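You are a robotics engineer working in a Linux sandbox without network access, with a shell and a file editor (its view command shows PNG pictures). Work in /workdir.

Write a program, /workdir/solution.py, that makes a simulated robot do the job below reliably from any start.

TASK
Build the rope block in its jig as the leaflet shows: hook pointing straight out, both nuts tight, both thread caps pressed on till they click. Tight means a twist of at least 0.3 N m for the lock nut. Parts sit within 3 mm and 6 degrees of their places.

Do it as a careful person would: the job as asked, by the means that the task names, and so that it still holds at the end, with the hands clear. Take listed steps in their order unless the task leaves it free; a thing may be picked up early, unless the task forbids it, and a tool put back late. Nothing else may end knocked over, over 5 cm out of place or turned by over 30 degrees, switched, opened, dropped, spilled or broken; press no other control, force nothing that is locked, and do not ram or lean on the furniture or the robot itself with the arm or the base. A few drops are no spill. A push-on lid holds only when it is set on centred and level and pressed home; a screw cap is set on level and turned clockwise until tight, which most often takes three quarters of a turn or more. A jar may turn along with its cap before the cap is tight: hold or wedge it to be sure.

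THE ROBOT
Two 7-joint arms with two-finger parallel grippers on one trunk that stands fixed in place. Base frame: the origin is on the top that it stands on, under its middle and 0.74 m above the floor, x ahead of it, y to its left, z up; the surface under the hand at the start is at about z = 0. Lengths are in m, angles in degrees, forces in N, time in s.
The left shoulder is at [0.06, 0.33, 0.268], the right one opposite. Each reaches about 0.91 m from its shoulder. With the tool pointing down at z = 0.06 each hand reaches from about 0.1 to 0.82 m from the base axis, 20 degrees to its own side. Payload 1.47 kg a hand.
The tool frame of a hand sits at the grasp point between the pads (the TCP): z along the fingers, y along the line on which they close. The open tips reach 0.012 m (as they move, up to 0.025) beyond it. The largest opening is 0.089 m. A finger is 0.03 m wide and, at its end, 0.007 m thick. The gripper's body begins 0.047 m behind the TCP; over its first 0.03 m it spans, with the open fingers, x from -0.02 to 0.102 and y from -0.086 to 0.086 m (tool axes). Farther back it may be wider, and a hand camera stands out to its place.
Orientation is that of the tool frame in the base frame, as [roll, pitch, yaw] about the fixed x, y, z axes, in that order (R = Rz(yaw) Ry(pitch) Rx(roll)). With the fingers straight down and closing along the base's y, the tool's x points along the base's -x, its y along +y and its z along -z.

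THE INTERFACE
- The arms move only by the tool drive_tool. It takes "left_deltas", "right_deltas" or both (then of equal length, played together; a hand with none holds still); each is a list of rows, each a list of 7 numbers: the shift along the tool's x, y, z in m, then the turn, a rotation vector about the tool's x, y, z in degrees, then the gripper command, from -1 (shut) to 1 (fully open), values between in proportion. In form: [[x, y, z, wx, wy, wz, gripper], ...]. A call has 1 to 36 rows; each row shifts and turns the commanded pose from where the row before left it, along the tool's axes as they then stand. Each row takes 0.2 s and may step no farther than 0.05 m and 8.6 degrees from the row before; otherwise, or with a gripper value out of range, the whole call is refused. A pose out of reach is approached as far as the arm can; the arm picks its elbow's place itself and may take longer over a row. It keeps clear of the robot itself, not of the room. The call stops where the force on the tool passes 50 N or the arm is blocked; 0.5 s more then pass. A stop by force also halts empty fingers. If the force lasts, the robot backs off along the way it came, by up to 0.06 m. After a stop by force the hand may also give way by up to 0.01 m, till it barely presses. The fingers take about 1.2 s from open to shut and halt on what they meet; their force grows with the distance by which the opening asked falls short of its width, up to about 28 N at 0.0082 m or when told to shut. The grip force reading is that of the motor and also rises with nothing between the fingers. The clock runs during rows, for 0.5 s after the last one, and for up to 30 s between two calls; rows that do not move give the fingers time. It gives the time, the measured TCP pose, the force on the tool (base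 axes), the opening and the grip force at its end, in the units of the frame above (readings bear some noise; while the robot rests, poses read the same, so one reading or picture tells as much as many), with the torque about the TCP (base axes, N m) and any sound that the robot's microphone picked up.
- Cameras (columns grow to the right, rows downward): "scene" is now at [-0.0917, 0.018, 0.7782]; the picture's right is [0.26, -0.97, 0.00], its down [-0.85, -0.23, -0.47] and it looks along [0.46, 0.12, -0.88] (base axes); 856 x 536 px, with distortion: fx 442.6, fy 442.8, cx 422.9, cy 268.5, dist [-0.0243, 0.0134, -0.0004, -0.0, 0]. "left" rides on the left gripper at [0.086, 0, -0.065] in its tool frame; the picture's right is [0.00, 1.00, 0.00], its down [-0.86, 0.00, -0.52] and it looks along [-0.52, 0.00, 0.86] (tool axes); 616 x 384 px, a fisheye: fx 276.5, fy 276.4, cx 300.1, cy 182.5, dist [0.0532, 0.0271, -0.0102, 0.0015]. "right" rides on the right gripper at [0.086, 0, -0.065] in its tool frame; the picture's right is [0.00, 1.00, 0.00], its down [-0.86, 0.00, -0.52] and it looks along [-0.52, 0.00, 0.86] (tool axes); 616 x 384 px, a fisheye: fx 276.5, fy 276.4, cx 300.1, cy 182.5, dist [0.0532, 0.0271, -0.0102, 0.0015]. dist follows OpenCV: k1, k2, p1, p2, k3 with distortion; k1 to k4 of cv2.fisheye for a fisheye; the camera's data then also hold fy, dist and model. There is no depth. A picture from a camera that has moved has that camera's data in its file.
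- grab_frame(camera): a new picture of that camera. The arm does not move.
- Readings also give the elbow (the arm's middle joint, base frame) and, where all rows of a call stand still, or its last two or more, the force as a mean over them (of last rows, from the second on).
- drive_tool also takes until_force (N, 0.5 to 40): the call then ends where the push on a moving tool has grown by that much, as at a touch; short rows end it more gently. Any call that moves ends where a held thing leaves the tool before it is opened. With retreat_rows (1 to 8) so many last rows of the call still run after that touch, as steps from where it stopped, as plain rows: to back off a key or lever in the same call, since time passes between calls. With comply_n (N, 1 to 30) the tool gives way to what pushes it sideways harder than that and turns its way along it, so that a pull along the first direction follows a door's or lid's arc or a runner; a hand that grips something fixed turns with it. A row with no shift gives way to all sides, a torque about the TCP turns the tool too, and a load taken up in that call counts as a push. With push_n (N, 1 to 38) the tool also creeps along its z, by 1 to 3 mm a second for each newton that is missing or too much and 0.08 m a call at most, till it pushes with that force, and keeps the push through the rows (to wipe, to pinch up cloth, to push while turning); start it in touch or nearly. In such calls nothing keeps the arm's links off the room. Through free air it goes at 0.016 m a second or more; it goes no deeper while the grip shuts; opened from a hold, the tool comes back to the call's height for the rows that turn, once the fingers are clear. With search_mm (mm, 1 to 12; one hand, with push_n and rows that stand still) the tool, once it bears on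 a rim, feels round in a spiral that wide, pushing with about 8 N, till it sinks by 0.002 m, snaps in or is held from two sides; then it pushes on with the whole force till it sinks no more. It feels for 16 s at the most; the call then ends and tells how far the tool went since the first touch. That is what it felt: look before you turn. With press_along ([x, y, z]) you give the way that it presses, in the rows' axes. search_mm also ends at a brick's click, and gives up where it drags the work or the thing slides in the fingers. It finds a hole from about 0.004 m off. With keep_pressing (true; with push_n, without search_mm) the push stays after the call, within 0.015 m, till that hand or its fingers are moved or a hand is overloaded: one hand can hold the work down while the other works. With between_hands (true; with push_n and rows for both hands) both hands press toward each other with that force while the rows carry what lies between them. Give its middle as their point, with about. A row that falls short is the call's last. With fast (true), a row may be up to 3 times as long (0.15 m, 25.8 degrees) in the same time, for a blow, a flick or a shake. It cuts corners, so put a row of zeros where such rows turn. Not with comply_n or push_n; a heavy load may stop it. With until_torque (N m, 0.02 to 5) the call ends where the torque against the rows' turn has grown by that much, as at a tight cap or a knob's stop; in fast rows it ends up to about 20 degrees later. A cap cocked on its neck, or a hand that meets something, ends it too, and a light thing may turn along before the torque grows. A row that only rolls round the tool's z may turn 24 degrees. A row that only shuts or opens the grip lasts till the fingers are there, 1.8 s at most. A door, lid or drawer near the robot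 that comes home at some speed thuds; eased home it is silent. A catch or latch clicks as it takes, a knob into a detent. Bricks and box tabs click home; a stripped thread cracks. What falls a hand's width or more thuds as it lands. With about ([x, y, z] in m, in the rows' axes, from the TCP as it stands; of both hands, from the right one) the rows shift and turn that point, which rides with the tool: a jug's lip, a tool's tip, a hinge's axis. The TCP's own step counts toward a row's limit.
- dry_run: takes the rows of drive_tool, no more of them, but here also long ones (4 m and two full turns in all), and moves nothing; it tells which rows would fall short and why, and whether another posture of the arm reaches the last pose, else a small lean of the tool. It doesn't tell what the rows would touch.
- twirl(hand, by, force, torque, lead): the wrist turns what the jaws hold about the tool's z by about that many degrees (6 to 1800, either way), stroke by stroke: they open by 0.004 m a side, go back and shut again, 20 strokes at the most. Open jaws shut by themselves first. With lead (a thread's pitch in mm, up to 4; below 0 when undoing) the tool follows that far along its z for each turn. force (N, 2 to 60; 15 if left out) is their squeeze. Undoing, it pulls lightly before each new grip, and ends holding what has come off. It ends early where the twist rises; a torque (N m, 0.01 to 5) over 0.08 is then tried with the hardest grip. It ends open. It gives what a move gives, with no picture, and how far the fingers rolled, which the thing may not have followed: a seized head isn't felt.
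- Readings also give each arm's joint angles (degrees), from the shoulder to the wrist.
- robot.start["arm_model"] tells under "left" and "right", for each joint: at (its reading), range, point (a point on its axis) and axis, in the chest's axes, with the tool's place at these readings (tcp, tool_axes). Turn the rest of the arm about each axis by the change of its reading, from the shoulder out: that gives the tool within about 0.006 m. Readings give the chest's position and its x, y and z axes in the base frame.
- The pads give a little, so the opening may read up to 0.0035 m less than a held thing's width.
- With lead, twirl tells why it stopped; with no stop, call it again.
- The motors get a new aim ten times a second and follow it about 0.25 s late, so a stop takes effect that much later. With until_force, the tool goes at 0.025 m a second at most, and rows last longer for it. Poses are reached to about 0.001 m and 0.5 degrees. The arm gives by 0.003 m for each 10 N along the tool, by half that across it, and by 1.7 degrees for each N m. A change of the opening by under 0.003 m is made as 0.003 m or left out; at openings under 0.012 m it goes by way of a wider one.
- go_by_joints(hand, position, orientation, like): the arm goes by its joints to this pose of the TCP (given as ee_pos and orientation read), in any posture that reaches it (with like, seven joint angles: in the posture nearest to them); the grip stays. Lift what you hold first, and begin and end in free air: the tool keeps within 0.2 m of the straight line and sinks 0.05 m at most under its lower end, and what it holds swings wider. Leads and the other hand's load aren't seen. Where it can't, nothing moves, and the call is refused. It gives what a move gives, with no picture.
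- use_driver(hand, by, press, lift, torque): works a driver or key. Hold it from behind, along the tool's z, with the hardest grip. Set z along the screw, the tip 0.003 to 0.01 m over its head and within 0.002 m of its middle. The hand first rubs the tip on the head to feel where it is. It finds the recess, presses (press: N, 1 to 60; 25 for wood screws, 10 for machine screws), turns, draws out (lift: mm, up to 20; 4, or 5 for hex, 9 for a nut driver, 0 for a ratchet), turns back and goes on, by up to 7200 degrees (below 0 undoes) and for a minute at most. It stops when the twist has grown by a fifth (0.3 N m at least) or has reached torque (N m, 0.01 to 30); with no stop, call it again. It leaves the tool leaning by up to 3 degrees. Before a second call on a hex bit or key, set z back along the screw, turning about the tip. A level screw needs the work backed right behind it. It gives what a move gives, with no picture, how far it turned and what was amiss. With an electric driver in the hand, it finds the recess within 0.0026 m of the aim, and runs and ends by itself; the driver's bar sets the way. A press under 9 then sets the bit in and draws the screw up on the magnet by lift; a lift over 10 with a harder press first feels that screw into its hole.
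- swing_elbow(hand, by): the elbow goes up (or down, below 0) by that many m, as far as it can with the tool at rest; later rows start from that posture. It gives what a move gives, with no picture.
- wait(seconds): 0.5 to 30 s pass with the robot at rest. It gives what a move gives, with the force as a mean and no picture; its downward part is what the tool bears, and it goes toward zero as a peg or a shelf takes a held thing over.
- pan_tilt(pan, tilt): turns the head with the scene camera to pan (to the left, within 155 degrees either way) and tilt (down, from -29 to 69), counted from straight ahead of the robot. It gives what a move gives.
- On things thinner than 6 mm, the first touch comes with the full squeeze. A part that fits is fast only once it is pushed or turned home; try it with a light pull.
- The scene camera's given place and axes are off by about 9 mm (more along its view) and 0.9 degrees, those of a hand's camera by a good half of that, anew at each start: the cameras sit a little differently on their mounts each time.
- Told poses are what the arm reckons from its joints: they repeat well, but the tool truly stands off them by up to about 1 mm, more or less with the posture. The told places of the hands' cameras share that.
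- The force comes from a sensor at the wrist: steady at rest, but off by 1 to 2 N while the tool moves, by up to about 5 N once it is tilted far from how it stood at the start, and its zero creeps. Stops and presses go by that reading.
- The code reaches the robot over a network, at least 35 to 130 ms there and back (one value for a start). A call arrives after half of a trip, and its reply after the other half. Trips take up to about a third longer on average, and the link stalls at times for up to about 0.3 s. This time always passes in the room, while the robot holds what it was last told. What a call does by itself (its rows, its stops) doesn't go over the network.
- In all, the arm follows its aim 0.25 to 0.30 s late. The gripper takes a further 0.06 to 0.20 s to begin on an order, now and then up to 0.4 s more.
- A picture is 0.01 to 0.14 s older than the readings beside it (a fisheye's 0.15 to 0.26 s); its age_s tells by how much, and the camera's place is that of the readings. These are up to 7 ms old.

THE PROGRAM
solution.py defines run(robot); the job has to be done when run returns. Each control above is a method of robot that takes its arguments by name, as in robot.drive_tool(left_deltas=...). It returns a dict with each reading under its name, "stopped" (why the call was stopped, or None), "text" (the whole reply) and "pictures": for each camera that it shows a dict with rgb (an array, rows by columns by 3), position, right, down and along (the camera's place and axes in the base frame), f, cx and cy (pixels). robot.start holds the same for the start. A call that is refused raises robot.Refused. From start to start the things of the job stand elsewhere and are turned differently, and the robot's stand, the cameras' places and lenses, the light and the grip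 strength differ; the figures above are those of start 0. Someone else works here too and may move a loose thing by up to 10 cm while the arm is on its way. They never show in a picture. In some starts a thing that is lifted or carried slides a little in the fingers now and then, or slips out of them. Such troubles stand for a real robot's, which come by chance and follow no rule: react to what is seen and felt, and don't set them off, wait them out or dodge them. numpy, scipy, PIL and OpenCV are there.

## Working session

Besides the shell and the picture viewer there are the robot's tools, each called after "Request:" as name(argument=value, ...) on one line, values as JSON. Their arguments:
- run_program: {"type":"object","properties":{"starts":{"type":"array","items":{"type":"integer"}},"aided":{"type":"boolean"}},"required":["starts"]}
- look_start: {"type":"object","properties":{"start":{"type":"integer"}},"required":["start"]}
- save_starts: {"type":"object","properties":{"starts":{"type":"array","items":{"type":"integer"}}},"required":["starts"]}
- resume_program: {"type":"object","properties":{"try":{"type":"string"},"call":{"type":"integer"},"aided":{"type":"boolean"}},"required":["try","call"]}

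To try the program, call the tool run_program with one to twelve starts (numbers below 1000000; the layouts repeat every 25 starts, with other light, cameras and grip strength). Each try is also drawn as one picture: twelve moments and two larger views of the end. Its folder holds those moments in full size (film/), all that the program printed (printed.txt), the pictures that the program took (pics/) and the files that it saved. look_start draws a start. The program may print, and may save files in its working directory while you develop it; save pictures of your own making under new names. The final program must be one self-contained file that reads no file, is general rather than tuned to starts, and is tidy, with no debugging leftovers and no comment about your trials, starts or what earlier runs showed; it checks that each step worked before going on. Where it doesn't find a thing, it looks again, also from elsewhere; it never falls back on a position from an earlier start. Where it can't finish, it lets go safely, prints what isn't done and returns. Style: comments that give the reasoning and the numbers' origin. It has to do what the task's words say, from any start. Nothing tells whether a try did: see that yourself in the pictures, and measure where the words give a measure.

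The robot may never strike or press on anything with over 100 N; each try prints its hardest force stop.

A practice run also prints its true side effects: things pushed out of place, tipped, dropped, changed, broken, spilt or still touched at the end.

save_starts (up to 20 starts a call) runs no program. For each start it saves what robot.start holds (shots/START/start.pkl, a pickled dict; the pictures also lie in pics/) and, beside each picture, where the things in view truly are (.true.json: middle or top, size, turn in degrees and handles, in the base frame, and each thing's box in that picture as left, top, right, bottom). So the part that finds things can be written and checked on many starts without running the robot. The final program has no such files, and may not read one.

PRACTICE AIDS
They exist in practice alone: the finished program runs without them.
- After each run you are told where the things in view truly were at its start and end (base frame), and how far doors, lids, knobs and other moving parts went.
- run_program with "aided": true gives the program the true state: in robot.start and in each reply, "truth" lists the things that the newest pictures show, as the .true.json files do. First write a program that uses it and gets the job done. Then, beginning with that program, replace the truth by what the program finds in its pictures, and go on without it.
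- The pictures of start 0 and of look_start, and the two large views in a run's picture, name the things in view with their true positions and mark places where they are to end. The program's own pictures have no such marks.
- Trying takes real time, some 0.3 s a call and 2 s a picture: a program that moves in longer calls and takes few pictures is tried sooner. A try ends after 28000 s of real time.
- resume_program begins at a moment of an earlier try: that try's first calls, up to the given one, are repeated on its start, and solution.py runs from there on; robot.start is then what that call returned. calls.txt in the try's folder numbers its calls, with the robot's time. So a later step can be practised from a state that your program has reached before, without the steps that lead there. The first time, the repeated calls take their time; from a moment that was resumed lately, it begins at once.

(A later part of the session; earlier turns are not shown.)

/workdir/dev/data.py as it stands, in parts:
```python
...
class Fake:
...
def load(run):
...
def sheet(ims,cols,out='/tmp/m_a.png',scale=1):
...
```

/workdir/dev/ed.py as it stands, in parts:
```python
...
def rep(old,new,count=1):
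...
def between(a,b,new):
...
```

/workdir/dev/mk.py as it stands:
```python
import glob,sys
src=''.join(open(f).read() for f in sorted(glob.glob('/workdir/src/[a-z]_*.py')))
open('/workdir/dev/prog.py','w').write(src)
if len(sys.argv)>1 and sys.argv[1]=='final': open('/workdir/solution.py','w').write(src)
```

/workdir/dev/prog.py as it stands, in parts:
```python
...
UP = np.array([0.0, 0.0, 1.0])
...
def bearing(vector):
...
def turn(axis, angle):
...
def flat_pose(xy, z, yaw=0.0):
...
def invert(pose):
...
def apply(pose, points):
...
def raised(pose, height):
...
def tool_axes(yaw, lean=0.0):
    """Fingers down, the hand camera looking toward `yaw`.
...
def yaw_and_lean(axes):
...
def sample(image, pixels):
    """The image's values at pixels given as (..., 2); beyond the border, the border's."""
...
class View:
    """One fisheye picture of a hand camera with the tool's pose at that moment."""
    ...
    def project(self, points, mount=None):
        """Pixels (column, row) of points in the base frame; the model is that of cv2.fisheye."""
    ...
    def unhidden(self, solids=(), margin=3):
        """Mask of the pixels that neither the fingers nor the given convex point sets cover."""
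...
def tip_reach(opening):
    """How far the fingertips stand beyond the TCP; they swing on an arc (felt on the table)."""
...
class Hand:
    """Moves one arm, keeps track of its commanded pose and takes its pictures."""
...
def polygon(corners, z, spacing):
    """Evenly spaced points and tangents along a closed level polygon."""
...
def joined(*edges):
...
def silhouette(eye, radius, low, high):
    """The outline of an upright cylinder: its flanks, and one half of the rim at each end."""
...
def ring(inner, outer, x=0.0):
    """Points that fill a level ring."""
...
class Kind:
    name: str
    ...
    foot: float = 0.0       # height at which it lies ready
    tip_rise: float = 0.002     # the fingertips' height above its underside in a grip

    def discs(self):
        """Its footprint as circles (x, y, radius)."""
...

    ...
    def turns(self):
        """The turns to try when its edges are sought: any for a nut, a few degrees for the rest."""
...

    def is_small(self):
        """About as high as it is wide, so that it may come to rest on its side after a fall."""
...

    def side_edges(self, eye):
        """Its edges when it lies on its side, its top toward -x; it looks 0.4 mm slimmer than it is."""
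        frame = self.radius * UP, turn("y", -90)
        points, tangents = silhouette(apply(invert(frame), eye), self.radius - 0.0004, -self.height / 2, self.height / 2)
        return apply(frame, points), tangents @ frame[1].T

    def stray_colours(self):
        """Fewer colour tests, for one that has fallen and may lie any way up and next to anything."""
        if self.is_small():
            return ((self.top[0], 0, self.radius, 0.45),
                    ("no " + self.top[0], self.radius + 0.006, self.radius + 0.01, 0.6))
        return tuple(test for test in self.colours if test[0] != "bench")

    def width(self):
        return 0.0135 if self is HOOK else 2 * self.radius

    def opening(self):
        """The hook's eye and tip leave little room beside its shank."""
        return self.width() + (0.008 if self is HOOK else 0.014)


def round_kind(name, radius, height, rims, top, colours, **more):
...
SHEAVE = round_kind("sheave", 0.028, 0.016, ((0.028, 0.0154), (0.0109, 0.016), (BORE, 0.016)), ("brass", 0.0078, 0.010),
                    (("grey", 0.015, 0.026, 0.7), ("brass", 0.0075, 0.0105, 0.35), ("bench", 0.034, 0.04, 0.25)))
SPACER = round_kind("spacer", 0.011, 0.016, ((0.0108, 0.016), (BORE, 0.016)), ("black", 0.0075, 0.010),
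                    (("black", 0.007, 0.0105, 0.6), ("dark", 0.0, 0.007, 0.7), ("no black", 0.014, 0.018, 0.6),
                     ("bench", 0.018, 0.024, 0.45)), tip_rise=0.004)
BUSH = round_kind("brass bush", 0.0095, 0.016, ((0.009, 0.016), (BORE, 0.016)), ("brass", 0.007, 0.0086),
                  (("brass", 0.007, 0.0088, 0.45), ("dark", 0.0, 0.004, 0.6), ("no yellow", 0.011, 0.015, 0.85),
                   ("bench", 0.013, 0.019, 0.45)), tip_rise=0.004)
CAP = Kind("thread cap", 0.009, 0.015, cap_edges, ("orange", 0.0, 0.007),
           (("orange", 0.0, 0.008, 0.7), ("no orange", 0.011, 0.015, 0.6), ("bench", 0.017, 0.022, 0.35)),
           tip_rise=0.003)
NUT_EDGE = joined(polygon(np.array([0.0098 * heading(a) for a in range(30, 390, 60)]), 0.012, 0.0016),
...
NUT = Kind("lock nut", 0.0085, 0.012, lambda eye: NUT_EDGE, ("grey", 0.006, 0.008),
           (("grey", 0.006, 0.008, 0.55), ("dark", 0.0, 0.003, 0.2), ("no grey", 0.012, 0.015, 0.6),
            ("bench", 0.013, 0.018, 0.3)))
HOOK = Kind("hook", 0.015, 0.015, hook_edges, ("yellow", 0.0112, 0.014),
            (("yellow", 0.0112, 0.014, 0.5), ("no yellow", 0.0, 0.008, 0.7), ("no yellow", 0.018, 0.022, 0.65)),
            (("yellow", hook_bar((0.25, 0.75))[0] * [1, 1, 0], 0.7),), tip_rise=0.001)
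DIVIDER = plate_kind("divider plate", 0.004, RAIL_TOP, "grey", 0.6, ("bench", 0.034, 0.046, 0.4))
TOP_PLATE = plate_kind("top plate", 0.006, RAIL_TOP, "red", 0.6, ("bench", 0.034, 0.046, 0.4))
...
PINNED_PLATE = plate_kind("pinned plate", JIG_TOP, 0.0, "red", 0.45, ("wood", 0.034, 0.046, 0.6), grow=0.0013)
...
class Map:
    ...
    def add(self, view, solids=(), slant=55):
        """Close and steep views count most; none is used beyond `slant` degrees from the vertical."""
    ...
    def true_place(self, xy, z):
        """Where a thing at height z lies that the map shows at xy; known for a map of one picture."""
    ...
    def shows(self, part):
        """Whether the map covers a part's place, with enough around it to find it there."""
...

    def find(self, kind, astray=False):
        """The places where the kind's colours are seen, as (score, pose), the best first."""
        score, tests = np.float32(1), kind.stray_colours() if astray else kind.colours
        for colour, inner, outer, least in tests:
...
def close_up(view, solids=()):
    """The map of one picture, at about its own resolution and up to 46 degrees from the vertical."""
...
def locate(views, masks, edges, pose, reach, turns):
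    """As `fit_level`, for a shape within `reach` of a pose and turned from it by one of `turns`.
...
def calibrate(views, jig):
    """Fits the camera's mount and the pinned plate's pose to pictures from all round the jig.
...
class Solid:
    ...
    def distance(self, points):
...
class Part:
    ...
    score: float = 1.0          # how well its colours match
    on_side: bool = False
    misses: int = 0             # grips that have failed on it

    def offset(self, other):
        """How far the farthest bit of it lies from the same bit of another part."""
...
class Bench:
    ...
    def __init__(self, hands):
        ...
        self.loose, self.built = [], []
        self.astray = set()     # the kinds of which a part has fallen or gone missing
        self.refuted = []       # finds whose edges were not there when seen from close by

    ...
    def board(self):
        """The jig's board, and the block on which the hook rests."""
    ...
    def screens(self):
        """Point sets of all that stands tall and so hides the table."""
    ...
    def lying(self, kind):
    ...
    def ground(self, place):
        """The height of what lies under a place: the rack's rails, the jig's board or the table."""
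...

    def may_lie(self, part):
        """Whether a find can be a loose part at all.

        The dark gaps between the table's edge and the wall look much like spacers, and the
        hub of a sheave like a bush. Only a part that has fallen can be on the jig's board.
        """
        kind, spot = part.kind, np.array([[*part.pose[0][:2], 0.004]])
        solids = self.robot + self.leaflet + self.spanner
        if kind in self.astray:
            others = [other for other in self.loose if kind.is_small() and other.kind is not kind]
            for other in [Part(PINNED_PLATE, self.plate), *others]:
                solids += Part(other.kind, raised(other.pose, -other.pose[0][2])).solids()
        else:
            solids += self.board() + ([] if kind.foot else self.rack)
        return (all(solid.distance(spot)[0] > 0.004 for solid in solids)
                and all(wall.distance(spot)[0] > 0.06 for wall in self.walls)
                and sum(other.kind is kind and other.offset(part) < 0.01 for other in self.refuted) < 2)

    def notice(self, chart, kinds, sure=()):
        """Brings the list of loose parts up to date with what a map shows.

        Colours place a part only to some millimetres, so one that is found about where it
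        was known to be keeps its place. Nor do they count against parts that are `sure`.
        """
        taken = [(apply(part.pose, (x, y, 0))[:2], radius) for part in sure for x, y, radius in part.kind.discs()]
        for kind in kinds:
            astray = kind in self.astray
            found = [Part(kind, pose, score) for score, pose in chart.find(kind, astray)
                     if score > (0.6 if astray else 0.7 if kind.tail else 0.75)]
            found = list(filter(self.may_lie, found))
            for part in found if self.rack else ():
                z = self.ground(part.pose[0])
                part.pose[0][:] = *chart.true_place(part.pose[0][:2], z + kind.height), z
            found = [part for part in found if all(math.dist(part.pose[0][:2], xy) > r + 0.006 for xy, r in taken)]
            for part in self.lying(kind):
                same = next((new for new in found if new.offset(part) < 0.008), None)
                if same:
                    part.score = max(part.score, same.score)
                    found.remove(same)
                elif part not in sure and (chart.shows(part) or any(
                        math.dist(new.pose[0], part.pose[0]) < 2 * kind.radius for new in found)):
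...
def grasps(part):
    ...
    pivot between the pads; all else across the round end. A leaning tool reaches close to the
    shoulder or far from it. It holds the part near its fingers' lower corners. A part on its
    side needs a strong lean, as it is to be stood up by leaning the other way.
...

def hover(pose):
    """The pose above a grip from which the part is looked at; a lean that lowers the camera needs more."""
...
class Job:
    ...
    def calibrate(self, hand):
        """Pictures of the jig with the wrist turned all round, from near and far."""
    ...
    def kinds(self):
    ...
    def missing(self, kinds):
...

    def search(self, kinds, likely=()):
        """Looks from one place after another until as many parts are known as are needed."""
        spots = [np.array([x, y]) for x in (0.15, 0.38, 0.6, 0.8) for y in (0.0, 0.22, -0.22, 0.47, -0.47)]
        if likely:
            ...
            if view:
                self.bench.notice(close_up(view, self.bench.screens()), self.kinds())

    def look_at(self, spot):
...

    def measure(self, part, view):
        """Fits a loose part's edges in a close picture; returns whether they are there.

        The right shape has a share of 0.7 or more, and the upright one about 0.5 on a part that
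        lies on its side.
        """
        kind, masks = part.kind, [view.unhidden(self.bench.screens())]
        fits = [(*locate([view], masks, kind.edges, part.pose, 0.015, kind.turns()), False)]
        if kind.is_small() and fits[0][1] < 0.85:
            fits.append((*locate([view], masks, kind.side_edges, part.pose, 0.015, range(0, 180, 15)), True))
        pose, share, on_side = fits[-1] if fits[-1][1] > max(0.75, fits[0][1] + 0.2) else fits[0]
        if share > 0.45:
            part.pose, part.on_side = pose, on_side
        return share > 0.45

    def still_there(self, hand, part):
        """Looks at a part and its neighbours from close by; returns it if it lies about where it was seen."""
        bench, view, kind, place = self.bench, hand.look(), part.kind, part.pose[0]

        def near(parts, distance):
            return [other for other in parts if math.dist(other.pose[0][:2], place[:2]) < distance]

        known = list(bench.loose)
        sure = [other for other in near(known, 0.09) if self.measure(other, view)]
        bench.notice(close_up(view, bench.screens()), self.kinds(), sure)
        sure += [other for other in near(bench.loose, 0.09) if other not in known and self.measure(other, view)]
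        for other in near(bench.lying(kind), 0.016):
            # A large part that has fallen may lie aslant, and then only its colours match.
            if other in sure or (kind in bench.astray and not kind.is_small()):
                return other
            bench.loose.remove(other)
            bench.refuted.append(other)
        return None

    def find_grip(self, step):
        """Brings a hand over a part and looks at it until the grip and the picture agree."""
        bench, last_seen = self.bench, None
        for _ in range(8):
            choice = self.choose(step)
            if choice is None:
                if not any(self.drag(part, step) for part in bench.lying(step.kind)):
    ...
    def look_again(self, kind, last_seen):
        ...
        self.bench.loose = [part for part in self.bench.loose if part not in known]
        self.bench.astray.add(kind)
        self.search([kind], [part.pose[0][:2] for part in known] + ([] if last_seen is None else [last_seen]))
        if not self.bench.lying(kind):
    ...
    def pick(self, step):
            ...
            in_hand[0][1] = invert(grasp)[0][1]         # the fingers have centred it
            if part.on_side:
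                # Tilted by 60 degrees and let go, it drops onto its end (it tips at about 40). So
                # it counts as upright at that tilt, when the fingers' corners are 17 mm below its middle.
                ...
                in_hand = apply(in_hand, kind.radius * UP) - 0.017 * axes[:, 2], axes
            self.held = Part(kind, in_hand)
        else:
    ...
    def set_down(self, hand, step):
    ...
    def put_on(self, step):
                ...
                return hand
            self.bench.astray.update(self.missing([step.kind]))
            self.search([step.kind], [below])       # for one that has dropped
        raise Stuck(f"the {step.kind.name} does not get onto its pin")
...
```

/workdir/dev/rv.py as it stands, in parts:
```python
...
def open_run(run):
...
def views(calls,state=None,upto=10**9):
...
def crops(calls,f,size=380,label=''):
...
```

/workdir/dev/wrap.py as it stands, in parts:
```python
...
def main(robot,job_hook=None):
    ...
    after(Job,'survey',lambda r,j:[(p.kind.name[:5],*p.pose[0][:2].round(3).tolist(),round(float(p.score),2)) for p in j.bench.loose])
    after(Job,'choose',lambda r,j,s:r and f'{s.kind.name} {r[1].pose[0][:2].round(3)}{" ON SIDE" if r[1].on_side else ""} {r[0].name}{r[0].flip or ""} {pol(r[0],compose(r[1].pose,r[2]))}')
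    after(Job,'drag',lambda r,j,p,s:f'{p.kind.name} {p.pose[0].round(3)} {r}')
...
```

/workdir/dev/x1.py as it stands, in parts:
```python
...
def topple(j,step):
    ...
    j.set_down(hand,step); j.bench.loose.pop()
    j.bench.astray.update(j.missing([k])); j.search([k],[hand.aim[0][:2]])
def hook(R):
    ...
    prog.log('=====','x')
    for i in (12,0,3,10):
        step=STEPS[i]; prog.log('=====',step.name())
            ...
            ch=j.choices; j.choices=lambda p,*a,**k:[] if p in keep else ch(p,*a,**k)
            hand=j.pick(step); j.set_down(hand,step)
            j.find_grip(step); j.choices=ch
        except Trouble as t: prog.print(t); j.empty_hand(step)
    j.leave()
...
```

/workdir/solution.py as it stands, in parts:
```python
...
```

```bash
cd /workdir/dev && cat > t46.py <<'E'
from rv import *
ims=[]
for run,cs in(('036_start601',((133,'cap'),(148,'cap'),(224,'bush'),(239,'bush'),(268,'nut'))),('036_start605',((134,'cap'),(149,'cap'),(228,'bush'),(247,'bush'),(277,'nut')))):
    d,calls,fits,state=open_run(run)
    for c,n in cs:
        T=[t for t in calls[c][2]['truth'] if n in t['name']]
        F=[f for f in fits if f['calls']==[c]]
        t=min(T,key=lambda t:-t['tilt']); F=[f for f in F if math.dist(f['pose'][0][:2],t['centre'][:2])<.015]
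        print(run[-3:],c,t['centre'],t['yaw'],t['tilt'],t['foot_top_z'],[(f['pose'][0].round(4)[:2].tolist(),round(bearing(f['pose'][1][:,0]))) for f in F[-1:]])
        ims+=crops(calls,F[-1],260)
sheet(ims,5)
E
python3 t46.py
```

```text
601 133 [0.453, -0.159, 0.008] -129.0 180 [0.0, 0.015] [([0.4521, -0.1599], 0)]
601 148 [0.471, -0.149, 0.008] -111.0 180 [0.0, 0.015] [([0.4703, -0.15], 19)]
601 224 [0.466, 0.328, 0.009] 92.0 90 [-0.004, 0.021] [([0.4674, 0.3286], 0)]
601 239 [0.47, 0.329, 0.009] 90.0 90 [-0.004, 0.021] [([0.471, 0.3299], -1)]
601 268 [0.465, 0.423, 0.009] 104.0 90 [0.0, 0.017] [([0.464, 0.4245], 14)]
605 134 [0.439, 0.151, 0.009] -116.0 90 [-0.004, 0.022] [([0.4391, 0.1515], 152)]
605 149 [0.441, 0.154, 0.009] -116.0 90 [-0.003, 0.021] [([0.4413, 0.1546], 154)]Traceback (most recent call last):
  File "/workdir/dev/t46.py", line 8, in <module>
    t=min(T,key=lambda t:-t['tilt']); F=[f for f in F if math.dist(f['pose'][0][:2],t['centre'][:2])<.015]
ValueError: min() iterable argument is empty
```

View /tmp/m_a.png

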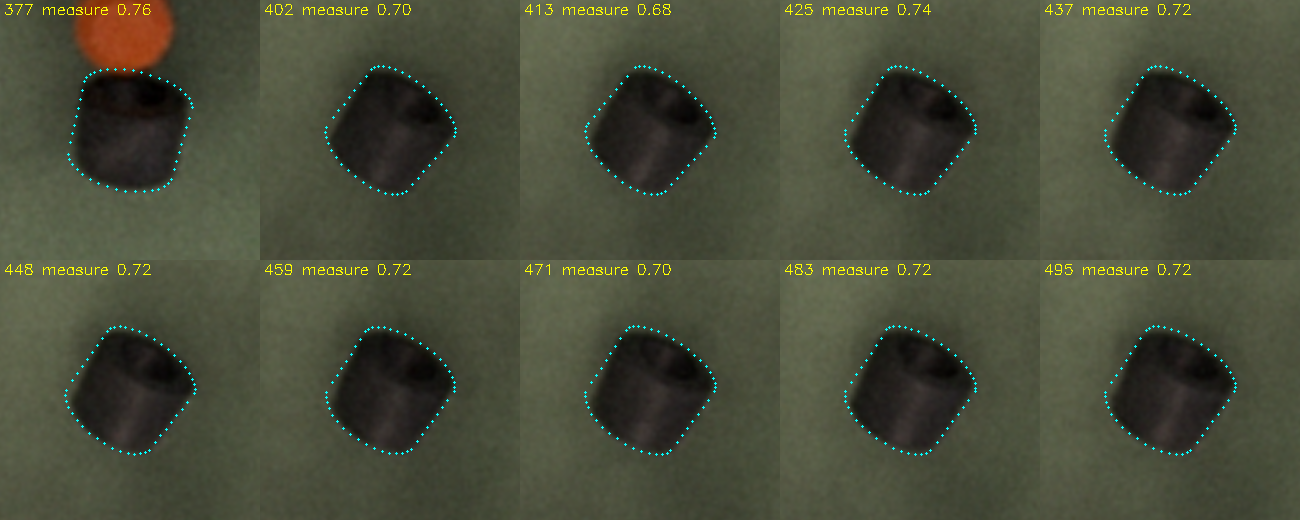

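```bash
cd /workdir/dev && cat > t46.py <<'E'
from rv import *
CASES=(('036_start601',((133,CAP,(.453,-.159)),(148,CAP,(.471,-.149)),(224,BUSH,(.466,.328)),(239,BUSH,(.47,.329)),(268,NUT,(.465,.423)))),('036_start605',((134,CAP,(.439,.151)),(149,CAP,(.441,.154)),(228,BUSH,(.463,.422)),(247,BUSH,(.471,.421)),(277,NUT,(.438,-.156)))))
if __name__=='__main__':
  ims=[];raw=[]
  for run,cs in CASES:
    d,calls,fits,state=open_run(run)
    for c,k,xy in cs:
        F=[f for f in fits if f['calls']==[c] and math.dist(f['pose'][0][:2],xy)<.015]
        a=crops(calls,F[-1],260); ims+=a
  sheet(ims,5)
E
python3 t46.py
```

```text
(no output)
```

View /tmp/m_a.png

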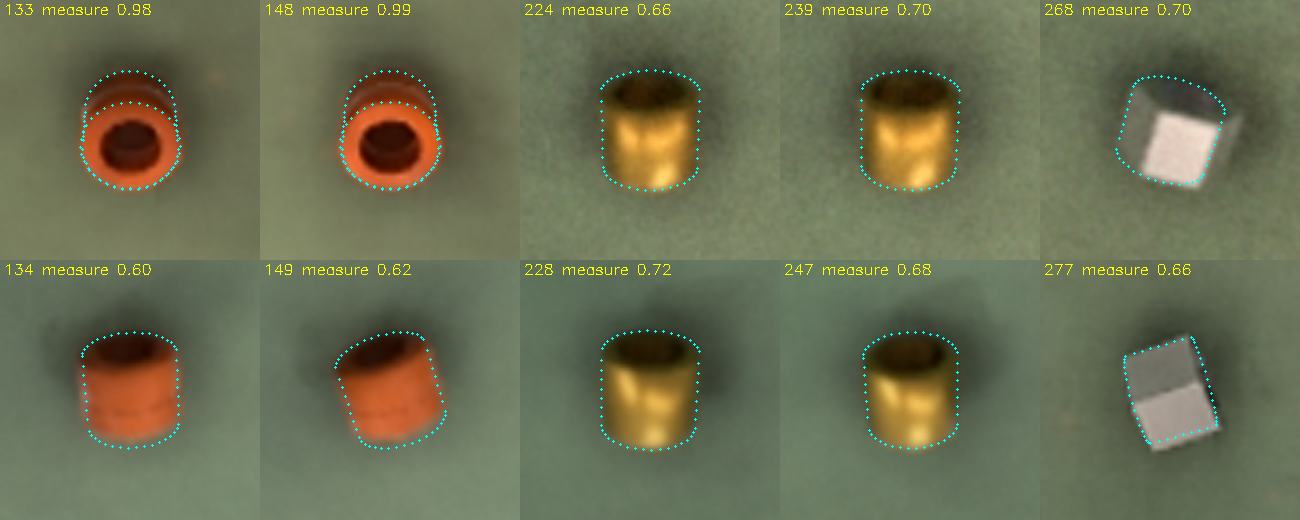

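```bash
cd /workdir/dev && cat > t47.py <<'E'
from rv import *
from t46 import CASES
def side(r,h):
    def f(eye):
        frame=r*UP,turn('y',-90); p,t=silhouette(apply(invert(frame),eye),r,-h/2,h/2); return apply(frame,p),t@frame[1].T
    return f
def nut(a,b,m):
  def f(eye):
    p,t=polygon(np.array([(-a,-b),(a,-b),(a,b),(-a,b)]),.0085,.0015)
    F=[(.0085*UP,turn('x',x)) for x in(-60,0,60)]
    return joined(*((apply(fr,p),t@fr[1].T) for fr in F if eye@fr[1][:,2]>m*np.linalg.norm(eye)))
  return f
for run,cs in CASES:
    d,calls,fits,state=open_run(run)
    mounts=None
    H,V=views(calls,None,0)
    rb=Fake(calls[0][2]); H={n:Hand(rb,n) for n in('left','right')}
    def view(c):
        h=H[calls[c][1]['camera']]; h.reply=next(calls[i][2] for i in range(c,0,-1) if 'left_ee_pos' in calls[i][2]); return View(h,calls[c][2]['pictures'][h.name])
    G=[i for i,c in enumerate(calls[:105]) if c[0]=='grab_frame']
    jig=flat_pose({'601':(.3,-.03),'605':(.25,-.03)}[run[-3:]],0,-90)
    for n in H: jig,q=calibrate([view(c) for c in G[12:] if calls[c][1]['camera']==n][:7],jig)
    pickle.dump({n:h.mount for n,h in H.items()},open(f'/tmp/mount{run[-3:]}.pkl','wb'))
    for c,k,xy in cs:
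        v=view(c); m=v.unhidden(); o=[]
        M=[nut(a,b,.3) for a,b in((.006,.0049),(.0058,.0049))]+[nut(.006,.0049,.15)] if k is NUT else [side(r,h) for r in((.0084,.0087,.009)) for h in(k.height-.001,k.height-.0004)]
        for f in M:
            p,q=locate([v],[m],f,flat_pose(np.add(xy,.004),0),.015,range(-90,90,15)); o.append(f'{q:.2f}/{bearing(p[1][:,0]):.0f}')
        print(c,k.name,*o)
E
python3 t47.py
```

```text
133 thread cap 0.82/52 0.82/51 0.88/48 0.80/48 0.80/45 0.62/45
148 thread cap 0.70/61 0.80/62 0.80/61 0.84/61 0.82/58 0.74/58
224 brass bush 0.60/2 0.80/-0 0.82/0 0.86/1 0.82/1 0.82/1
239 brass bush 0.68/0 0.82/1 0.74/3 0.76/2 0.74/1 0.78/-1
268 lock nut 0.93/14 0.87/14 0.93/14
134 thread cap 0.92/-24 0.62/-25 0.74/-27 0.62/-26 0.64/-29 0.62/-29
149 thread cap 0.88/-27 0.58/-26 0.72/-26 0.66/-27 0.66/-28 0.72/70
228 brass bush 0.72/13 0.76/11 0.88/12 0.88/12 0.90/12 0.90/12
247 brass bush 0.58/13 0.70/13 0.74/12 0.82/11 0.78/12 0.76/13
277 lock nut 1.00/22 1.00/22 1.00/22
```

```bash
cd /workdir/dev && cat > p3.py <<'E'
from ed import *
between('    def is_small(self):','    def width(self):','''    def side_edges(self, eye):
        """Its edges when it lies on its side, its top toward -x."""
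        radius, half = self.side[0], self.side[1] / 2
        if self is NUT:         # those of the upper three flats that face the camera
            points, tangents = polygon(np.array([(-1, -1), (1, -1), (1, 1), (-1, 1)]) * [half, 0.0049], radius, 0.0015)
            return joined(*((apply((radius * UP, axes), points), tangents @ axes.T)
                            for axes in (turn("x", angle) for angle in (-60, 0, 60))
                            if eye @ axes[:, 2] > 0.2 * np.linalg.norm(eye)))
        frame = radius * UP, turn("y", -90)
        points, tangents = silhouette(apply(invert(frame), eye), radius, -half, half)
        return apply(frame, points), tangents @ frame[1].T

    def stray_colours(self):
        """The colours of one that has fallen: it may lie close to other things, a small one any way up."""
        if self.side:
            colour, radius = self.top[0], self.radius
            return ((colour, 0, 0.8 * radius, 0.45), ("no " + colour, radius + 0.006, radius + 0.01, 0.75),
                    ("bench", radius + 0.008, radius + 0.014, 0.45))
        return tuple((*test[:3], 0.2 if test[0] == "bench" else test[3]) for test in self.colours)

''')
rep('''    tip_rise: float = 0.002     # the fingertips' height above its underside in a grip
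''','''    tip_rise: float = 0.002     # the fingertips' height above its underside in a grip
    side: tuple = ()        # radius and length that it shows on its side, if it can stay lying so
''')
rep('''("bench", 0.018, 0.024, 0.45)), tip_rise=0.004)''','''("bench", 0.018, 0.024, 0.45)), tip_rise=0.004, side=(0.0106, 0.016))''')
rep('''("bench", 0.013, 0.019, 0.45)), tip_rise=0.004)''','''("bench", 0.013, 0.019, 0.45)), tip_rise=0.004, side=(0.0087, 0.0156))''')
rep('''           tip_rise=0.003)''','''           tip_rise=0.003, side=(0.0084, 0.014))''')
rep('''("bench", 0.013, 0.018, 0.3)))''','''("bench", 0.013, 0.018, 0.3)), side=(0.0085, 0.012))''')
rep('def find(self, kind, astray=False):','def find(self, kind, stray=False):')
rep('kind.stray_colours() if astray else','kind.stray_colours() if stray else')
rep('''    on_side: bool = False
''','''    stray: bool = False         # whether it was found by the looser tests for a fallen part
    tilt: int = 0               # 90 if it lies on its side, 180 for a cap upside down
''')
rep('''        self.astray = set()     # the kinds of which a part has fallen or gone missing
''','')
between('    def may_lie(self, part):',None,'''    def may_lie(self, part):
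        """Whether a find can be a loose part at all.

        The dark gaps between the table's edge and the wall look much like spacers, and the
        hub of a sheave like a bush. Only a part that has fallen can be on the jig's board.
        """
        kind, spot = part.kind, np.array([[*part.pose[0][:2], 0.004]])
        solids = self.robot + self.leaflet + self.spanner
        if part.stray:
            for other in [Part(PINNED_PLATE, self.plate), *(self.loose if kind.side else self.lying(kind))]:
                solids += Part(other.kind, raised(other.pose, -other.pose[0][2])).solids()
        else:
            solids += self.board() + ([] if kind.foot else self.rack)
        return (all(solid.distance(spot)[0] > 0.004 for solid in solids)
                and all(wall.distance(spot)[0] > 0.06 for wall in self.walls)
                and sum(other.kind is kind and other.offset(part) < 0.01 for other in self.refuted) < 2)

    def finds(self, chart, kind, stray=False):
        """The parts of a kind that a map shows, the clearest first."""
        found = [Part(kind, pose, score, stray) for score, pose in chart.find(kind, stray)
                 if score > (0.62 if stray else 0.7 if kind.tail else 0.75)]
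        for part in found if self.rack else ():
            z = self.ground(part.pose[0])
            part.pose[0][:] = *chart.true_place(part.pose[0][:2], z + kind.height), z
        return list(filter(self.may_lie, found))

    def notice(self, chart, kinds, sure=()):
        """Brings the list of loose parts up to date with what a map shows.

        Colours place a part only to some millimetres, so one that is found about where it
        was known to be keeps its place. Nor do they count against parts that are `sure`.
        """
        taken = [(apply(part.pose, (x, y, 0))[:2], radius) for part in sure for x, y, radius in part.kind.discs()]
        for kind in kinds:
            found = [part for part in self.finds(chart, kind)
                     if all(math.dist(part.pose[0][:2], xy) > radius + 0.006 for xy, radius in taken)]
            for part in self.lying(kind):
                same = next((new for new in found if new.offset(part) < 0.008), None)
                if same:
                    part.score = max(part.score, same.score)
                    found.remove(same)
                elif part not in sure and (chart.shows(part) and not part.stray or any(
                        math.dist(new.pose[0], part.pose[0]) < 2 * kind.radius for new in found)):
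                    self.loose.remove(part)
            self.loose += found
''')
between('''    shoulder or far from it. It holds the part near''','def hover(pose):','''    shoulder or far from it. It holds the part near its fingers' lower corners. A part that has
    toppled needs a strong lean, as it is to be righted by leaning the other way.
    """
    kind = part.kind
    spot = (0.0344, 0.0091) if kind is HOOK else (0, 0)
    yaws = ((37.3, 217.3) if kind is HOOK else (0, 180) if kind.tail or part.tilt == 90
            else range(30, 390, 60) if kind is NUT else range(0, 360, 15))
    leans = ((0, -6, 10, -12) if kind is HOOK else (20, 28, -30, -40) if part.tilt == 90
             else (28, -40) if part.tilt else (0, -6, 10, -12, 20, -20, 28, -30, -40))
    for lean, yaw in itertools.product(leans, yaws):
        shift = 0.0 if kind is HOOK else float(np.clip(lean / 1500, -0.008, 0.008))
        rise = max(kind.tip_rise, 0.0005 + (0.015 - abs(shift)) * abs(math.sin(math.radians(lean))))
        top_would_sink = kind is CAP and part.tilt == 90 and (yaw == 0) != (lean > 0)
        if rise <= 0.6 * kind.height and not top_would_sink:
            axes = tool_axes(yaw, lean)
            yield lean, (np.array([*spot, rise]) - axes @ [shift, 0, tip_reach(kind.width())], axes)


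''')
between('    def measure(self, part, view):','    def find_grip(self, step):','''    def measure(self, part, view):
        """Fits a loose part's edges in a close picture; returns whether they are there.

        The right shape has a share of 0.7 or more, and the upright one 0.3 to 0.7 on a part
        that lies on its side.
        """
        kind, masks, tilt = part.kind, [view.unhidden(self.bench.screens())], 0
        pose, share = locate([view], masks, kind.edges, part.pose, 0.015, kind.turns())
        if kind.side and share < 0.85:
            other = locate([view], masks, kind.side_edges, part.pose, 0.015, range(-90, 90, 15))
            if other[1] > max(0.65, share + 0.12):
                (pose, share), tilt = other, 90
        if kind is CAP and not tilt:        # the hole in its underside is dark
            middle, rim = (sample(view.rgb, view.project(apply(raised(pose, kind.height), ring(*radii))))[:, 0].mean()
                           for radii in ((0.0, 0.003), (0.0065, 0.008)))
            tilt = 180 if middle < 0.6 * rim else 0
        if share > 0.45:
            part.pose, part.tilt = pose, tilt
        return share > 0.45

    def still_there(self, hand, part):
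        """Looks at a part and its neighbours from close by; returns it if it lies about where it was seen."""
        bench, view, kind, place = self.bench, hand.look(), part.kind, part.pose[0][:2]

        def near(parts, distance):
            return [other for other in parts if math.dist(other.pose[0][:2], place) < distance]

        known, chart = list(bench.loose), close_up(view, bench.screens())
        sure = [other for other in near(known, 0.09) if self.measure(other, view)]
        bench.notice(chart, self.kinds(), sure)
        if part in bench.loose and part not in sure:
            bench.loose.remove(part)
            bench.refuted += [part] if kind.side else []
        self.seek_strays(chart, [kind])
        for other in near(bench.loose, 0.09):
            # A large part that has fallen may lie aslant, and then only its colours match.
            if other not in known and (self.measure(other, view) or other.stray and not other.kind.side):
                other.misses = part.misses * (other.offset(part) < 0.016)
                sure.append(other)
        return next((other for other in near(sure, 0.016) if other.kind is kind), None)

''')
rep('''    def search(self, kinds, likely=()):
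        """Looks from one place after another until as many parts are known as are needed."""
''','''    def seek_strays(self, chart, kinds):
        for kind in self.missing(kinds):
            self.bench.loose += self.bench.finds(chart, kind, stray=True)[:1]

    def search(self, kinds, likely=()):
        """Looks from one place after another until as many parts are known as are needed.

        Places are `likely` for a part that has fallen or has gone from where it was.
        """
''')
rep('''                self.bench.notice(close_up(view, self.bench.screens()), self.kinds())
''','''                chart = close_up(view, self.bench.screens())
                self.bench.notice(chart, self.kinds())
                self.seek_strays(chart, kinds if likely else [])
''')
rep('''        self.bench.astray.add(kind)
''','')
rep('''[part.pose[0][:2] for part in known] + ([] if last_seen is None else [last_seen]))''','''[part.pose[0][:2] for part in known] + [last_seen])''')
rep('''        bench, last_seen = self.bench, None
''','''        bench, last_seen = self.bench, self.bench.jig[0][:2]
''')
between('            if part.on_side:\n','            self.held = Part(kind, in_hand)','''            if part.tilt:
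                # Turned by about 60 degrees and let go, it tips over by the rest of a right angle. So it
                # counts as level at the other end of the lean; the fingers end 17 mm below its middle.
                axes = tool_axes(0, -40) if yaw_and_lean(pose[1])[1] > 0 else tool_axes(180, 28)
                in_hand = apply(in_hand, kind.radius * UP) - 0.017 * axes[2], axes.T
''')
rep('''            self.bench.astray.update(self.missing([step.kind]))
''','')
E
python3 p3.py && python3 mk.py && sed -i 's/{" ON SIDE" if r\[1\].on_side else ""}/{" TILT"+str(r[1].tilt) if r[1].tilt else ""}{" stray" if r[1].stray else ""}/' wrap.py && sed -i 's/j.bench.astray.update(j.missing(\[k\])); //' x1.py && grep -n "on_side\|astray\|is_small" ../src/*.py
cat > t48.py <<'E'
"false and true stray finds in all views of some runs"
from rv import *
import collections
NM={'black spacer':SPACER,'brass hook bush':BUSH,'lock nut':NUT,'thread cap':CAP,'rope sheave':SHEAVE,'divider plate':DIVIDER,'top cheek plate':TOP_PLATE,'lifting hook':HOOK}
for run in sys.argv[1:]:
    d,calls,fits,state=open_run(run)
    if not state:
        st=open_run({'601':'034_start501','605':'034_start505'}[run[-3:]])[3][0]; st['mounts']=list(pickle.load(open(f'/tmp/mount{run[-3:]}.pkl','rb')).values()); state=[st]
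    j=job_at(calls,state,0); b=j.bench; H={h.name:h for h in j.hands}; false=collections.defaultdict(list); true=collections.defaultdict(list)
    for c,(n,k,r) in enumerate(calls):
        if 'left_ee_pos' in r:
            for h in H.values(): h.reply=r
        if n!='grab_frame' or (len(state)>1 and c>state[1]['call']) or c>310: continue
        v=View(H[k['camera']],r['pictures'][k['camera']]); ch=close_up(v,b.screens()); T=[t for t in r['truth'] if t['name'] in NM]
        for kind in NM.values():
            keep=b.loose; b.loose=[p for p in keep if p.kind is not kind]
            F=b.finds(ch,kind,True); b.loose=keep
            for p in F:
                t=[t for t in T if NM[t['name']] is kind and math.dist(t['centre'][:2],p.pose[0][:2])<.05]
                if not t and not any(o.kind is kind and math.dist(o.pose[0],p.pose[0])<.03 for o in keep): false[kind.name].append((c,*p.pose[0][:2].round(2).tolist(),round(p.score,2)))
                elif t and t[0]['tilt']>20: true[kind.name].append((c,round(p.score,2)))
    print(run,'FALSE',dict(false),'\n  toppled',dict(true))
E
python3 t48.py 036_start601 036_start605 034_start500 034_start506 034_start517 | cut -c1-900
```

```text
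036_start601 FALSE {'spacer': [(9, 0.26, 0.13, 0.72), (9, 0.27, 0.12, 0.66), (12, 0.32, 0.37, 0.74), (12, 0.27, 0.13, 0.72), (12, 0.36, 0.24, 0.71), (12, 0.36, 0.22, 0.69), (12, 0.32, 0.39, 0.69), (15, 0.26, 0.14, 0.77), (15, 0.27, 0.12, 0.74), (15, 0.35, 0.25, 0.7), (18, 0.31, 0.35, 0.71), (21, 0.31, 0.35, 0.77), (21, 0.27, 0.11, 0.73), (21, 0.35, 0.21, 0.71), (21, 0.32, 0.37, 0.68), (24, 0.32, 0.37, 0.75), (24, 0.35, 0.24, 0.72), (24, 0.36, 0.23, 0.67), (24, 0.41, 0.58, 0.63), (40, 0.26, 0.09, 0.77), (40, 0.35, 0.2, 0.74), (40, 0.27, 0.1, 0.74), (49, 0.32, 0.19, 0.69), (57, 0.26, 0.08, 0.72), (65, 0.26, 0.08, 0.74), (65, 0.27, 0.09, 0.65), (69, 0.27, 0.1, 0.65), (80, 0.25, 0.08, 0.74), (80, 0.26, 0.09, 0.64), (88, 0.26, 0.09, 0.72), (92, 0.27, 0.1, 0.66), (172, 0.27, 0.13, 0.75), (172, 0.32, 0.37, 0.71), (172, 0.27, 0.11, 0.68), (172, 0.36, 0.24, 0.68), (201, 0.36, 0.25, 0.63), (218, 0
  toppled {'thread cap': [(127, 0.99), (133, 0.99), (148, 1.0)], 'spacer': [(172, 1.0), (178, 0.99), (182, 0.98), (197, 0.98), (218, 0.96), (224, 0.96), (239, 0.96), (262, 0.98)], 'brass bush': [(218, 1.0), (224, 1.0), (239, 1.0), (262, 1.0), (268, 0.88)], 'lock nut': [(262, 1.0), (268, 1.0)]}
036_start605 FALSE {'spacer': [(9, 0.1, 0.24, 0.75), (9, 0.1, 0.22, 0.73), (9, 0.37, 0.06, 0.71), (9, 0.18, 0.19, 0.69), (9, 0.17, 0.2, 0.64), (12, 0.39, 0.05, 0.75), (12, 0.37, 0.07, 0.7), (12, 0.39, 0.04, 0.66), (15, 0.19, 0.2, 0.76), (15, 0.38, 0.06, 0.75), (15, 0.19, 0.18, 0.73), (24, 0.39, 0.06, 0.65), (24, 0.39, 0.58, 0.65), (31, 0.38, 0.0, 0.77), (31, 0.39, 0.02, 0.76), (40, 0.38, 0.01, 0.71), (40, 0.39, 0.03, 0.65), (53, 0.17, 0.14, 0.7), (61, 0.37, 0.0, 0.69), (69, 0.18, 0.16, 0.74), (69, 0.19, 0.17, 0.67), (84, 0.36, 0.0, 0.65), (92, 0.18, 0.16, 0.71), (104, 0.17, 0.15, 0.72), (128, 0.39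, 0.05, 0.65), (134, 0.39, 0.05, 0.75), (134, 0.39, 0.03, 0.72), (149, 0.39, 0.04, 0.74), (149, 0.39, 0.03, 0.66), (149, 0.38, 0.06, 0.66), (173, 0.18, 0.15, 0.7), (198, 0.38, -0.06, 0.97), (271, 0.38, -0.07, 0.98), (271, 0.38, 0.01, 0.7), (277, 0.38, -0.07, 0.84)], 'brass bush': [(9, 0.26, 0.14
  toppled {'thread cap': [(128, 1.0), (134, 1.0), (149, 1.0)], 'spacer': [(173, 1.0), (179, 1.0), (183, 1.0)]}
034_start500 FALSE {'spacer': [(9, 0.15, 0.15, 0.73), (9, 0.15, 0.14, 0.7), (12, 0.26, 0.3, 0.76), (12, 0.36, 0.46, 0.73), (12, 0.26, 0.32, 0.66), (18, 0.35, 0.44, 0.77), (18, 0.36, 0.46, 0.64), (21, 0.26, 0.29, 0.76), (21, 0.26, 0.3, 0.69), (24, 0.26, 0.3, 0.77), (24, 0.25, 0.32, 0.75), (24, 0.37, 0.47, 0.74), (24, 0.36, 0.48, 0.64), (43, 0.34, -0.57, 0.65), (53, 0.22, 0.26, 0.63), (57, 0.15, 0.12, 0.67), (65, 0.24, 0.27, 0.75), (65, 0.15, 0.12, 0.68), (65, 0.21, -0.12, 0.68), (69, 0.15, 0.15, 0.72), (69, 0.16, 0.13, 0.67), (73, 0.15, 0.14, 0.7), (73, 0.15, 0.12, 0.65), (80, 0.15, 0.12, 0.68), (80, 0.24, 0.26, 0.63), (84, 0.16, 0.11, 0.7), (88, 0.16, 0.13, 0.71), (88, 0.24, 0.27, 0.7), (88, 0.15, 0.12, 0.67), (92, 0.15, 0.15, 0.73), (92, 0.16, 0.14, 0.7), (92, 0.13, 0.16, 0.64), (96, 0.15, 0.14, 0.68), (96, 0.16, 0.13, 0.64), (100, 0.23, 0.26, 0.64), (120, 0.15, 0.11, 0.74), (120, 0.16,
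  toppled {}
034_start506 FALSE {'spacer': [(9, 0.2, 0.13, 0.75), (9, 0.21, 0.11, 0.67), (9, 0.18, 0.14, 0.66), (21, 0.21, 0.1, 0.78), (21, 0.41, 0.28, 0.7), (21, 0.21, 0.12, 0.66), (24, 0.41, 0.3, 0.69), (24, 0.42, 0.29, 0.66), (24, 0.38, 0.67, 0.62), (43, 0.32, -0.61, 0.63), (49, 0.2, 0.28, 0.71), (49, 0.24, -0.17, 0.63), (57, 0.2, 0.09, 0.69), (65, 0.21, 0.09, 0.71), (69, 0.21, 0.29, 0.73), (69, 0.2, 0.12, 0.71), (69, 0.21, 0.1, 0.68), (73, 0.2, 0.12, 0.7), (73, 0.21, 0.1, 0.68), (80, 0.2, 0.08, 0.69), (84, 0.21, 0.08, 0.7), (88, 0.21, 0.1, 0.71), (88, 0.21, 0.11, 0.69), (92, 0.2, 0.12, 0.73), (92, 0.21, 0.11, 0.7), (92, 0.21, 0.29, 0.7), (96, 0.2, 0.12, 0.7), (96, 0.21, 0.1, 0.66), (111, 0.41, 0.27, 0.74), (120, 0.2, 0.08, 0.74), (120, 0.21, 0.1, 0.68), (133, 0.2, 0.08, 0.71)], 'brass bush': [(18, 0.31, 0.42, 0.76), (21, 0.28, -0.02, 0.78), (21, 0.33, -0.02, 0.71), (21, 0.39, -0.18, 0.65), (28, 0
  toppled {}
034_start517 FALSE {'spacer': [(9, 0.13, 0.19, 0.72), (9, 0.12, 0.22, 0.72), (24, 0.37, 0.62, 0.64), (53, 0.12, 0.16, 0.7), (65, 0.15, -0.01, 0.67), (65, 0.21, -0.22, 0.66), (69, 0.15, 0.02, 0.74), (69, 0.16, 0.0, 0.65), (69, 0.14, 0.17, 0.65), (73, 0.15, 0.01, 0.72), (73, 0.14, 0.03, 0.67), (73, 0.15, -0.01, 0.63), (80, 0.15, -0.01, 0.67), (84, 0.15, -0.02, 0.73), (84, 0.15, 0.0, 0.7), (88, 0.15, 0.01, 0.71), (88, 0.15, -0.01, 0.67), (92, 0.13, 0.17, 0.74), (92, 0.13, 0.19, 0.72), (92, 0.15, 0.03, 0.63), (96, 0.15, 0.02, 0.7), (96, 0.16, 0.0, 0.67), (120, 0.15, -0.02, 0.73), (120, 0.15, -0.0, 0.69), (133, 0.15, -0.02, 0.67)], 'brass bush': [(21, 0.26, -0.07, 0.8), (21, 0.28, -0.07, 0.72), (28, 0.23, -0.11, 0.79), (28, 0.28, -0.12, 0.77), (28, 0.27, -0.12, 0.75), (28, 0.24, -0.12, 0.71), (28, 0.29, -0.1, 0.69), (31, 0.28, -0.11, 0.64), (34, 0.29, -0.11, 0.74), (34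, 0.29, -0.1, 0.73), (34
  toppled {}
```

```bash
cd /workdir/dev && python3 - <<'E'
from ed import *
rep('''                 if score > (0.62 if stray else 0.7 if kind.tail else 0.75)]''','''                 if score > ((0.83 if kind.side else 0.62) if stray else 0.7 if kind.tail else 0.75)]''')
rep('''        """The parts of a kind that a map shows, the clearest first."""
''','''        """The parts of a kind that a map shows, the clearest first.

        By the stray's tests a small part scores 0.88 or more, and a sheave's dark flank up to 0.8.
        """
''')
E
python3 mk.py; python3 t48.py 036_start601 036_start605 034_start500 034_start506 034_start517 034_start502 034_start518 | cut -c1-420 | grep -v "toppled {}"
```

```text
036_start601 FALSE {'lock nut': [(21, 0.23, -0.07, 0.9), (40, 0.23, -0.07, 0.92), (40, 0.23, -0.01, 0.92), (49, 0.33, -0.1, 0.87), (49, 0.34, -0.04, 0.86), (49, 0.32, -0.09, 0.83), (53, 0.37, -0.03, 0.9), (61, 0.24, -0.05, 0.9), (73, 0.28, -0.13, 0.84), (80, 0.29, 0.01, 0.88), (84, 0.27, 0.04, 0.89), (100, 0.37, -0.04, 0.9), (104, 0.34, -0.04, 0.88), (104, 0.34, -0.12, 0.84), (127, 0.24, -0.06, 0.85)], 'brass bush': 
  toppled {'thread cap': [(127, 0.99), (133, 0.99), (148, 1.0)], 'spacer': [(172, 1.0), (178, 0.99), (182, 0.98), (197, 0.98), (218, 0.96), (224, 0.96), (239, 0.96), (262, 0.98)], 'brass bush': [(218, 1.0), (224, 1.0), (239, 1.0), (262, 1.0), (268, 0.88)], 'lock nut': [(262, 1.0), (268, 1.0)]}
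036_start605 FALSE {'lock nut': [(40, 0.19, -0.07, 0.86), (49, 0.29, -0.04, 0.87), (49, 0.28, -0.1, 0.84), (53, 0.32, -0.04, 0.9), (61, 0.19, -0.04, 0.9), (69, 0.22, -0.08, 0.9), (73, 0.22, -0.13, 0.87), (80, 0.24, 0.0, 0.84), (84, 0.22, 0.03, 0.9), (88, 0.22, -0.12, 0.86), (96, 0.23, -0.12, 0.84), (100, 0.32, -0.03, 0.9), (100, 0.32, -0.11, 0.85), (104, 0.28, -0.1, 0.86), (104, 0.28, -0.03, 0.84), (173, 0.2, -0.03, 
  toppled {'thread cap': [(128, 1.0), (134, 1.0), (149, 1.0)], 'spacer': [(173, 1.0), (179, 1.0), (183, 1.0)]}
034_start500 FALSE {'lock nut': [(49, 0.28, 0.06, 0.91), (49, 0.29, 0.12, 0.85), (53, 0.32, 0.14, 0.9), (53, 0.32, 0.06, 0.9), (53, 0.28, 0.07, 0.84), (80, 0.23, 0.15, 0.88), (84, 0.21, 0.1, 0.9), (88, 0.22, 0.11, 0.84), (88, 0.22, 0.03, 0.83), (100, 0.32, 0.13, 0.9), (104, 0.29, 0.12, 0.89), (104, 0.29, 0.04, 0.86), (120, 0.21, 0.18, 0.9), (133, 0.25, 0.19, 0.89)], 'brass bush': [(53, 0.22, 0.03, 0.83), (104, 0.22, 
034_start506 FALSE {'lock nut': [(21, 0.22, -0.0, 0.92), (21, 0.24, 0.0, 0.84), (49, 0.33, 0.01, 0.9), (49, 0.34, 0.07, 0.86), (53, 0.37, 0.01, 0.9), (53, 0.37, 0.09, 0.88), (65, 0.28, 0.03, 0.87), (80, 0.29, 0.11, 0.88), (88, 0.27, -0.02, 0.83), (96, 0.28, -0.02, 0.86), (104, 0.34, 0.06, 0.89), (104, 0.34, -0.02, 0.84), (120, 0.28, 0.1, 0.83), (124, 0.34, 0.13, 0.9), (133, 0.3, 0.11, 0.84)], 'brass bush': [(73, 0.33
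034_start517 FALSE {'brass bush': [(49, 0.22, -0.07, 0.84), (53, 0.22, -0.07, 0.85), (73, 0.28, -0.07, 0.85), (104, 0.22, -0.07, 0.85)], 'lock nut': [(49, 0.29, -0.05, 0.9), (49, 0.29, 0.01, 0.88), (57, 0.26, 0.05, 0.85), (61, 0.19, 0.01, 0.9), (61, 0.21, -0.0, 0.83), (69, 0.22, -0.03, 0.89), (73, 0.23, -0.08, 0.83), (84, 0.21, 0.09, 0.89), (88, 0.22, -0.07, 0.85), (96, 0.23, -0.07, 0.86), (100, 0.32, 0.02, 0.9), (10
034_start502 FALSE {'lock nut': [(12, 0.5, -0.06, 0.9), (12, 0.51, -0.04, 0.87), (21, 0.51, -0.02, 0.88), (31, 0.49, 0.07, 0.93), (40, 0.51, 0.03, 0.91), (53, 0.62, 0.04, 0.9), (57, 0.56, 0.04, 0.86), (65, 0.47, 0.02, 0.85), (69, 0.56, -0.07, 0.89), (69, 0.49, -0.06, 0.86), (73, 0.56, -0.04, 0.86), (73, 0.48, -0.04, 0.85), (80, 0.51, 0.04, 0.93), (80, 0.58, 0.04, 0.9), (84, 0.57, 0.08, 0.85), (100, 0.63, -0.04, 0.88)
034_start518 FALSE {'lock nut': [(49, 0.27, -0.04, 0.89), (53, 0.31, 0.03, 0.9), (53, 0.31, -0.05, 0.89), (69, 0.22, -0.03, 0.91), (73, 0.22, -0.08, 0.85), (84, 0.21, 0.08, 0.9), (96, 0.23, -0.07, 0.85), (100, 0.32, -0.05, 0.89), (104, 0.27, -0.05, 0.84), (104, 0.28, 0.02, 0.83), (104, 0.28, -0.06, 0.83), (120, 0.21, 0.08, 0.91), (120, 0.23, 0.05, 0.83), (124, 0.28, 0.08, 0.89), (133, 0.25, 0.08, 0.88)]} 
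```

```bash
cd /workdir/dev && python3 - <<'E'
s=open('x1.py').read()
s=s.replace("""            hand=j.pick(step); j.set_down(hand,step)
            j.find_grip(step); j.choices=ch
""","""            for _ in range(5):
                hand,part,g=j.find_grip(step)
                if not part.tilt: break
                hand=j.pick(step); j.set_down(hand,step)
            j.choices=ch
""").replace("(12,0,3,10)","(12,3,10,13,0)")
open('x1.py','w').write(s)
E
(python3 t12.py 13 14 15 16 17 18 19 20 21 22 23 24 > /tmp/t12b.txt 2>&1 &)
```

```text
(no output)
```

Request:
run_program(starts=[601,614], aided=true)

```text
start 601: the program ran to its end; ended at 477 s after 326 calls; force stops 0; side effects: none; picture: runs/037_start601/film.png
truly, at the start (base frame, m): rope sheave middle [0.286, 0.375, 0.008], turned 148.0 degrees; rope sheave middle [0.325, 0.227, 0.008], turned 17.0 degrees; rope sheave middle [0.235, 0.108, 0.008], turned 155.0 degrees; divider plate middle [0.25, -0.323, 0.016], turned -90.0 degrees; black spacer middle [0.401, -0.113, 0.008], turned -75.0 degrees; divider plate middle [0.34, -0.323, 0.016], turned -90.0 degrees; black spacer middle [0.463, 0.296, 0.008], turned -43.0 degrees; top cheek plate middle [0.43, -0.323, 0.017], turned -90.0 degrees; brass hook bush middle [0.378, 0.308, 0.008], turned -171.0 degrees; lifting hook middle [0.471, 0.017, 0.008], turned 93.0 degrees; lock nut middle [0.341, 0.301, 0.006], turned 4.0 degrees; thread cap middle [0.467, -0.107, 0.008], turned 108.0 degrees; lock nut middle [0.466, -0.237, 0.006], turned 136.0 degrees; thread cap middle [0.212, -0.106, 0.008], turned 99.0 degrees; pinned cheek plate middle [0.3, -0.046, 0.051], turned -90.0 degrees; block leaflet middle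 [0.627, -0.119, 0.133], turned -90.0 degrees
truly, at the end (base frame, m):

start 614: the program ran to its end; ended at 535 s after 360 calls; force stops 0; side effects: none; picture: runs/037_start614/film.png
truly, at the start (base frame, m): rope sheave middle [0.312, 0.227, 0.008], turned -65.0 degrees; rope sheave middle [0.197, -0.125, 0.008], turned -52.0 degrees; rope sheave middle [0.345, 0.084, 0.008], turned -163.0 degrees; divider plate middle [0.25, -0.323, 0.016], turned -90.0 degrees; black spacer middle [0.305, 0.339, 0.008], turned 80.0 degrees; divider plate middle [0.34, -0.323, 0.016], turned -90.0 degrees; black spacer middle [0.212, 0.017, 0.008], turned 93.0 degrees; top cheek plate middle [0.43, -0.323, 0.017], turned -90.0 degrees; brass hook bush middle [0.432, 0.024, 0.008], turned -4.0 degrees; lifting hook middle [0.503, 0.2, 0.008], turned 149.0 degrees; lock nut middle [0.199, -0.196, 0.006], turned 139.0 degrees; thread cap middle [0.519, 0.043, 0.008], turned -94.0 degrees; lock nut middle [0.425, -0.099, 0.006], turned -67.0 degrees; thread cap middle [0.416, -0.048, 0.008], turned 153.0 degrees; block leaflet middle [0.656, -0.207, 0.133], turned -90.0 degrees; pinned cheek plate middle [0.3, -0.046, 0.051], turned -90.0 degrees
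truly, at the end (base frame, m):
```

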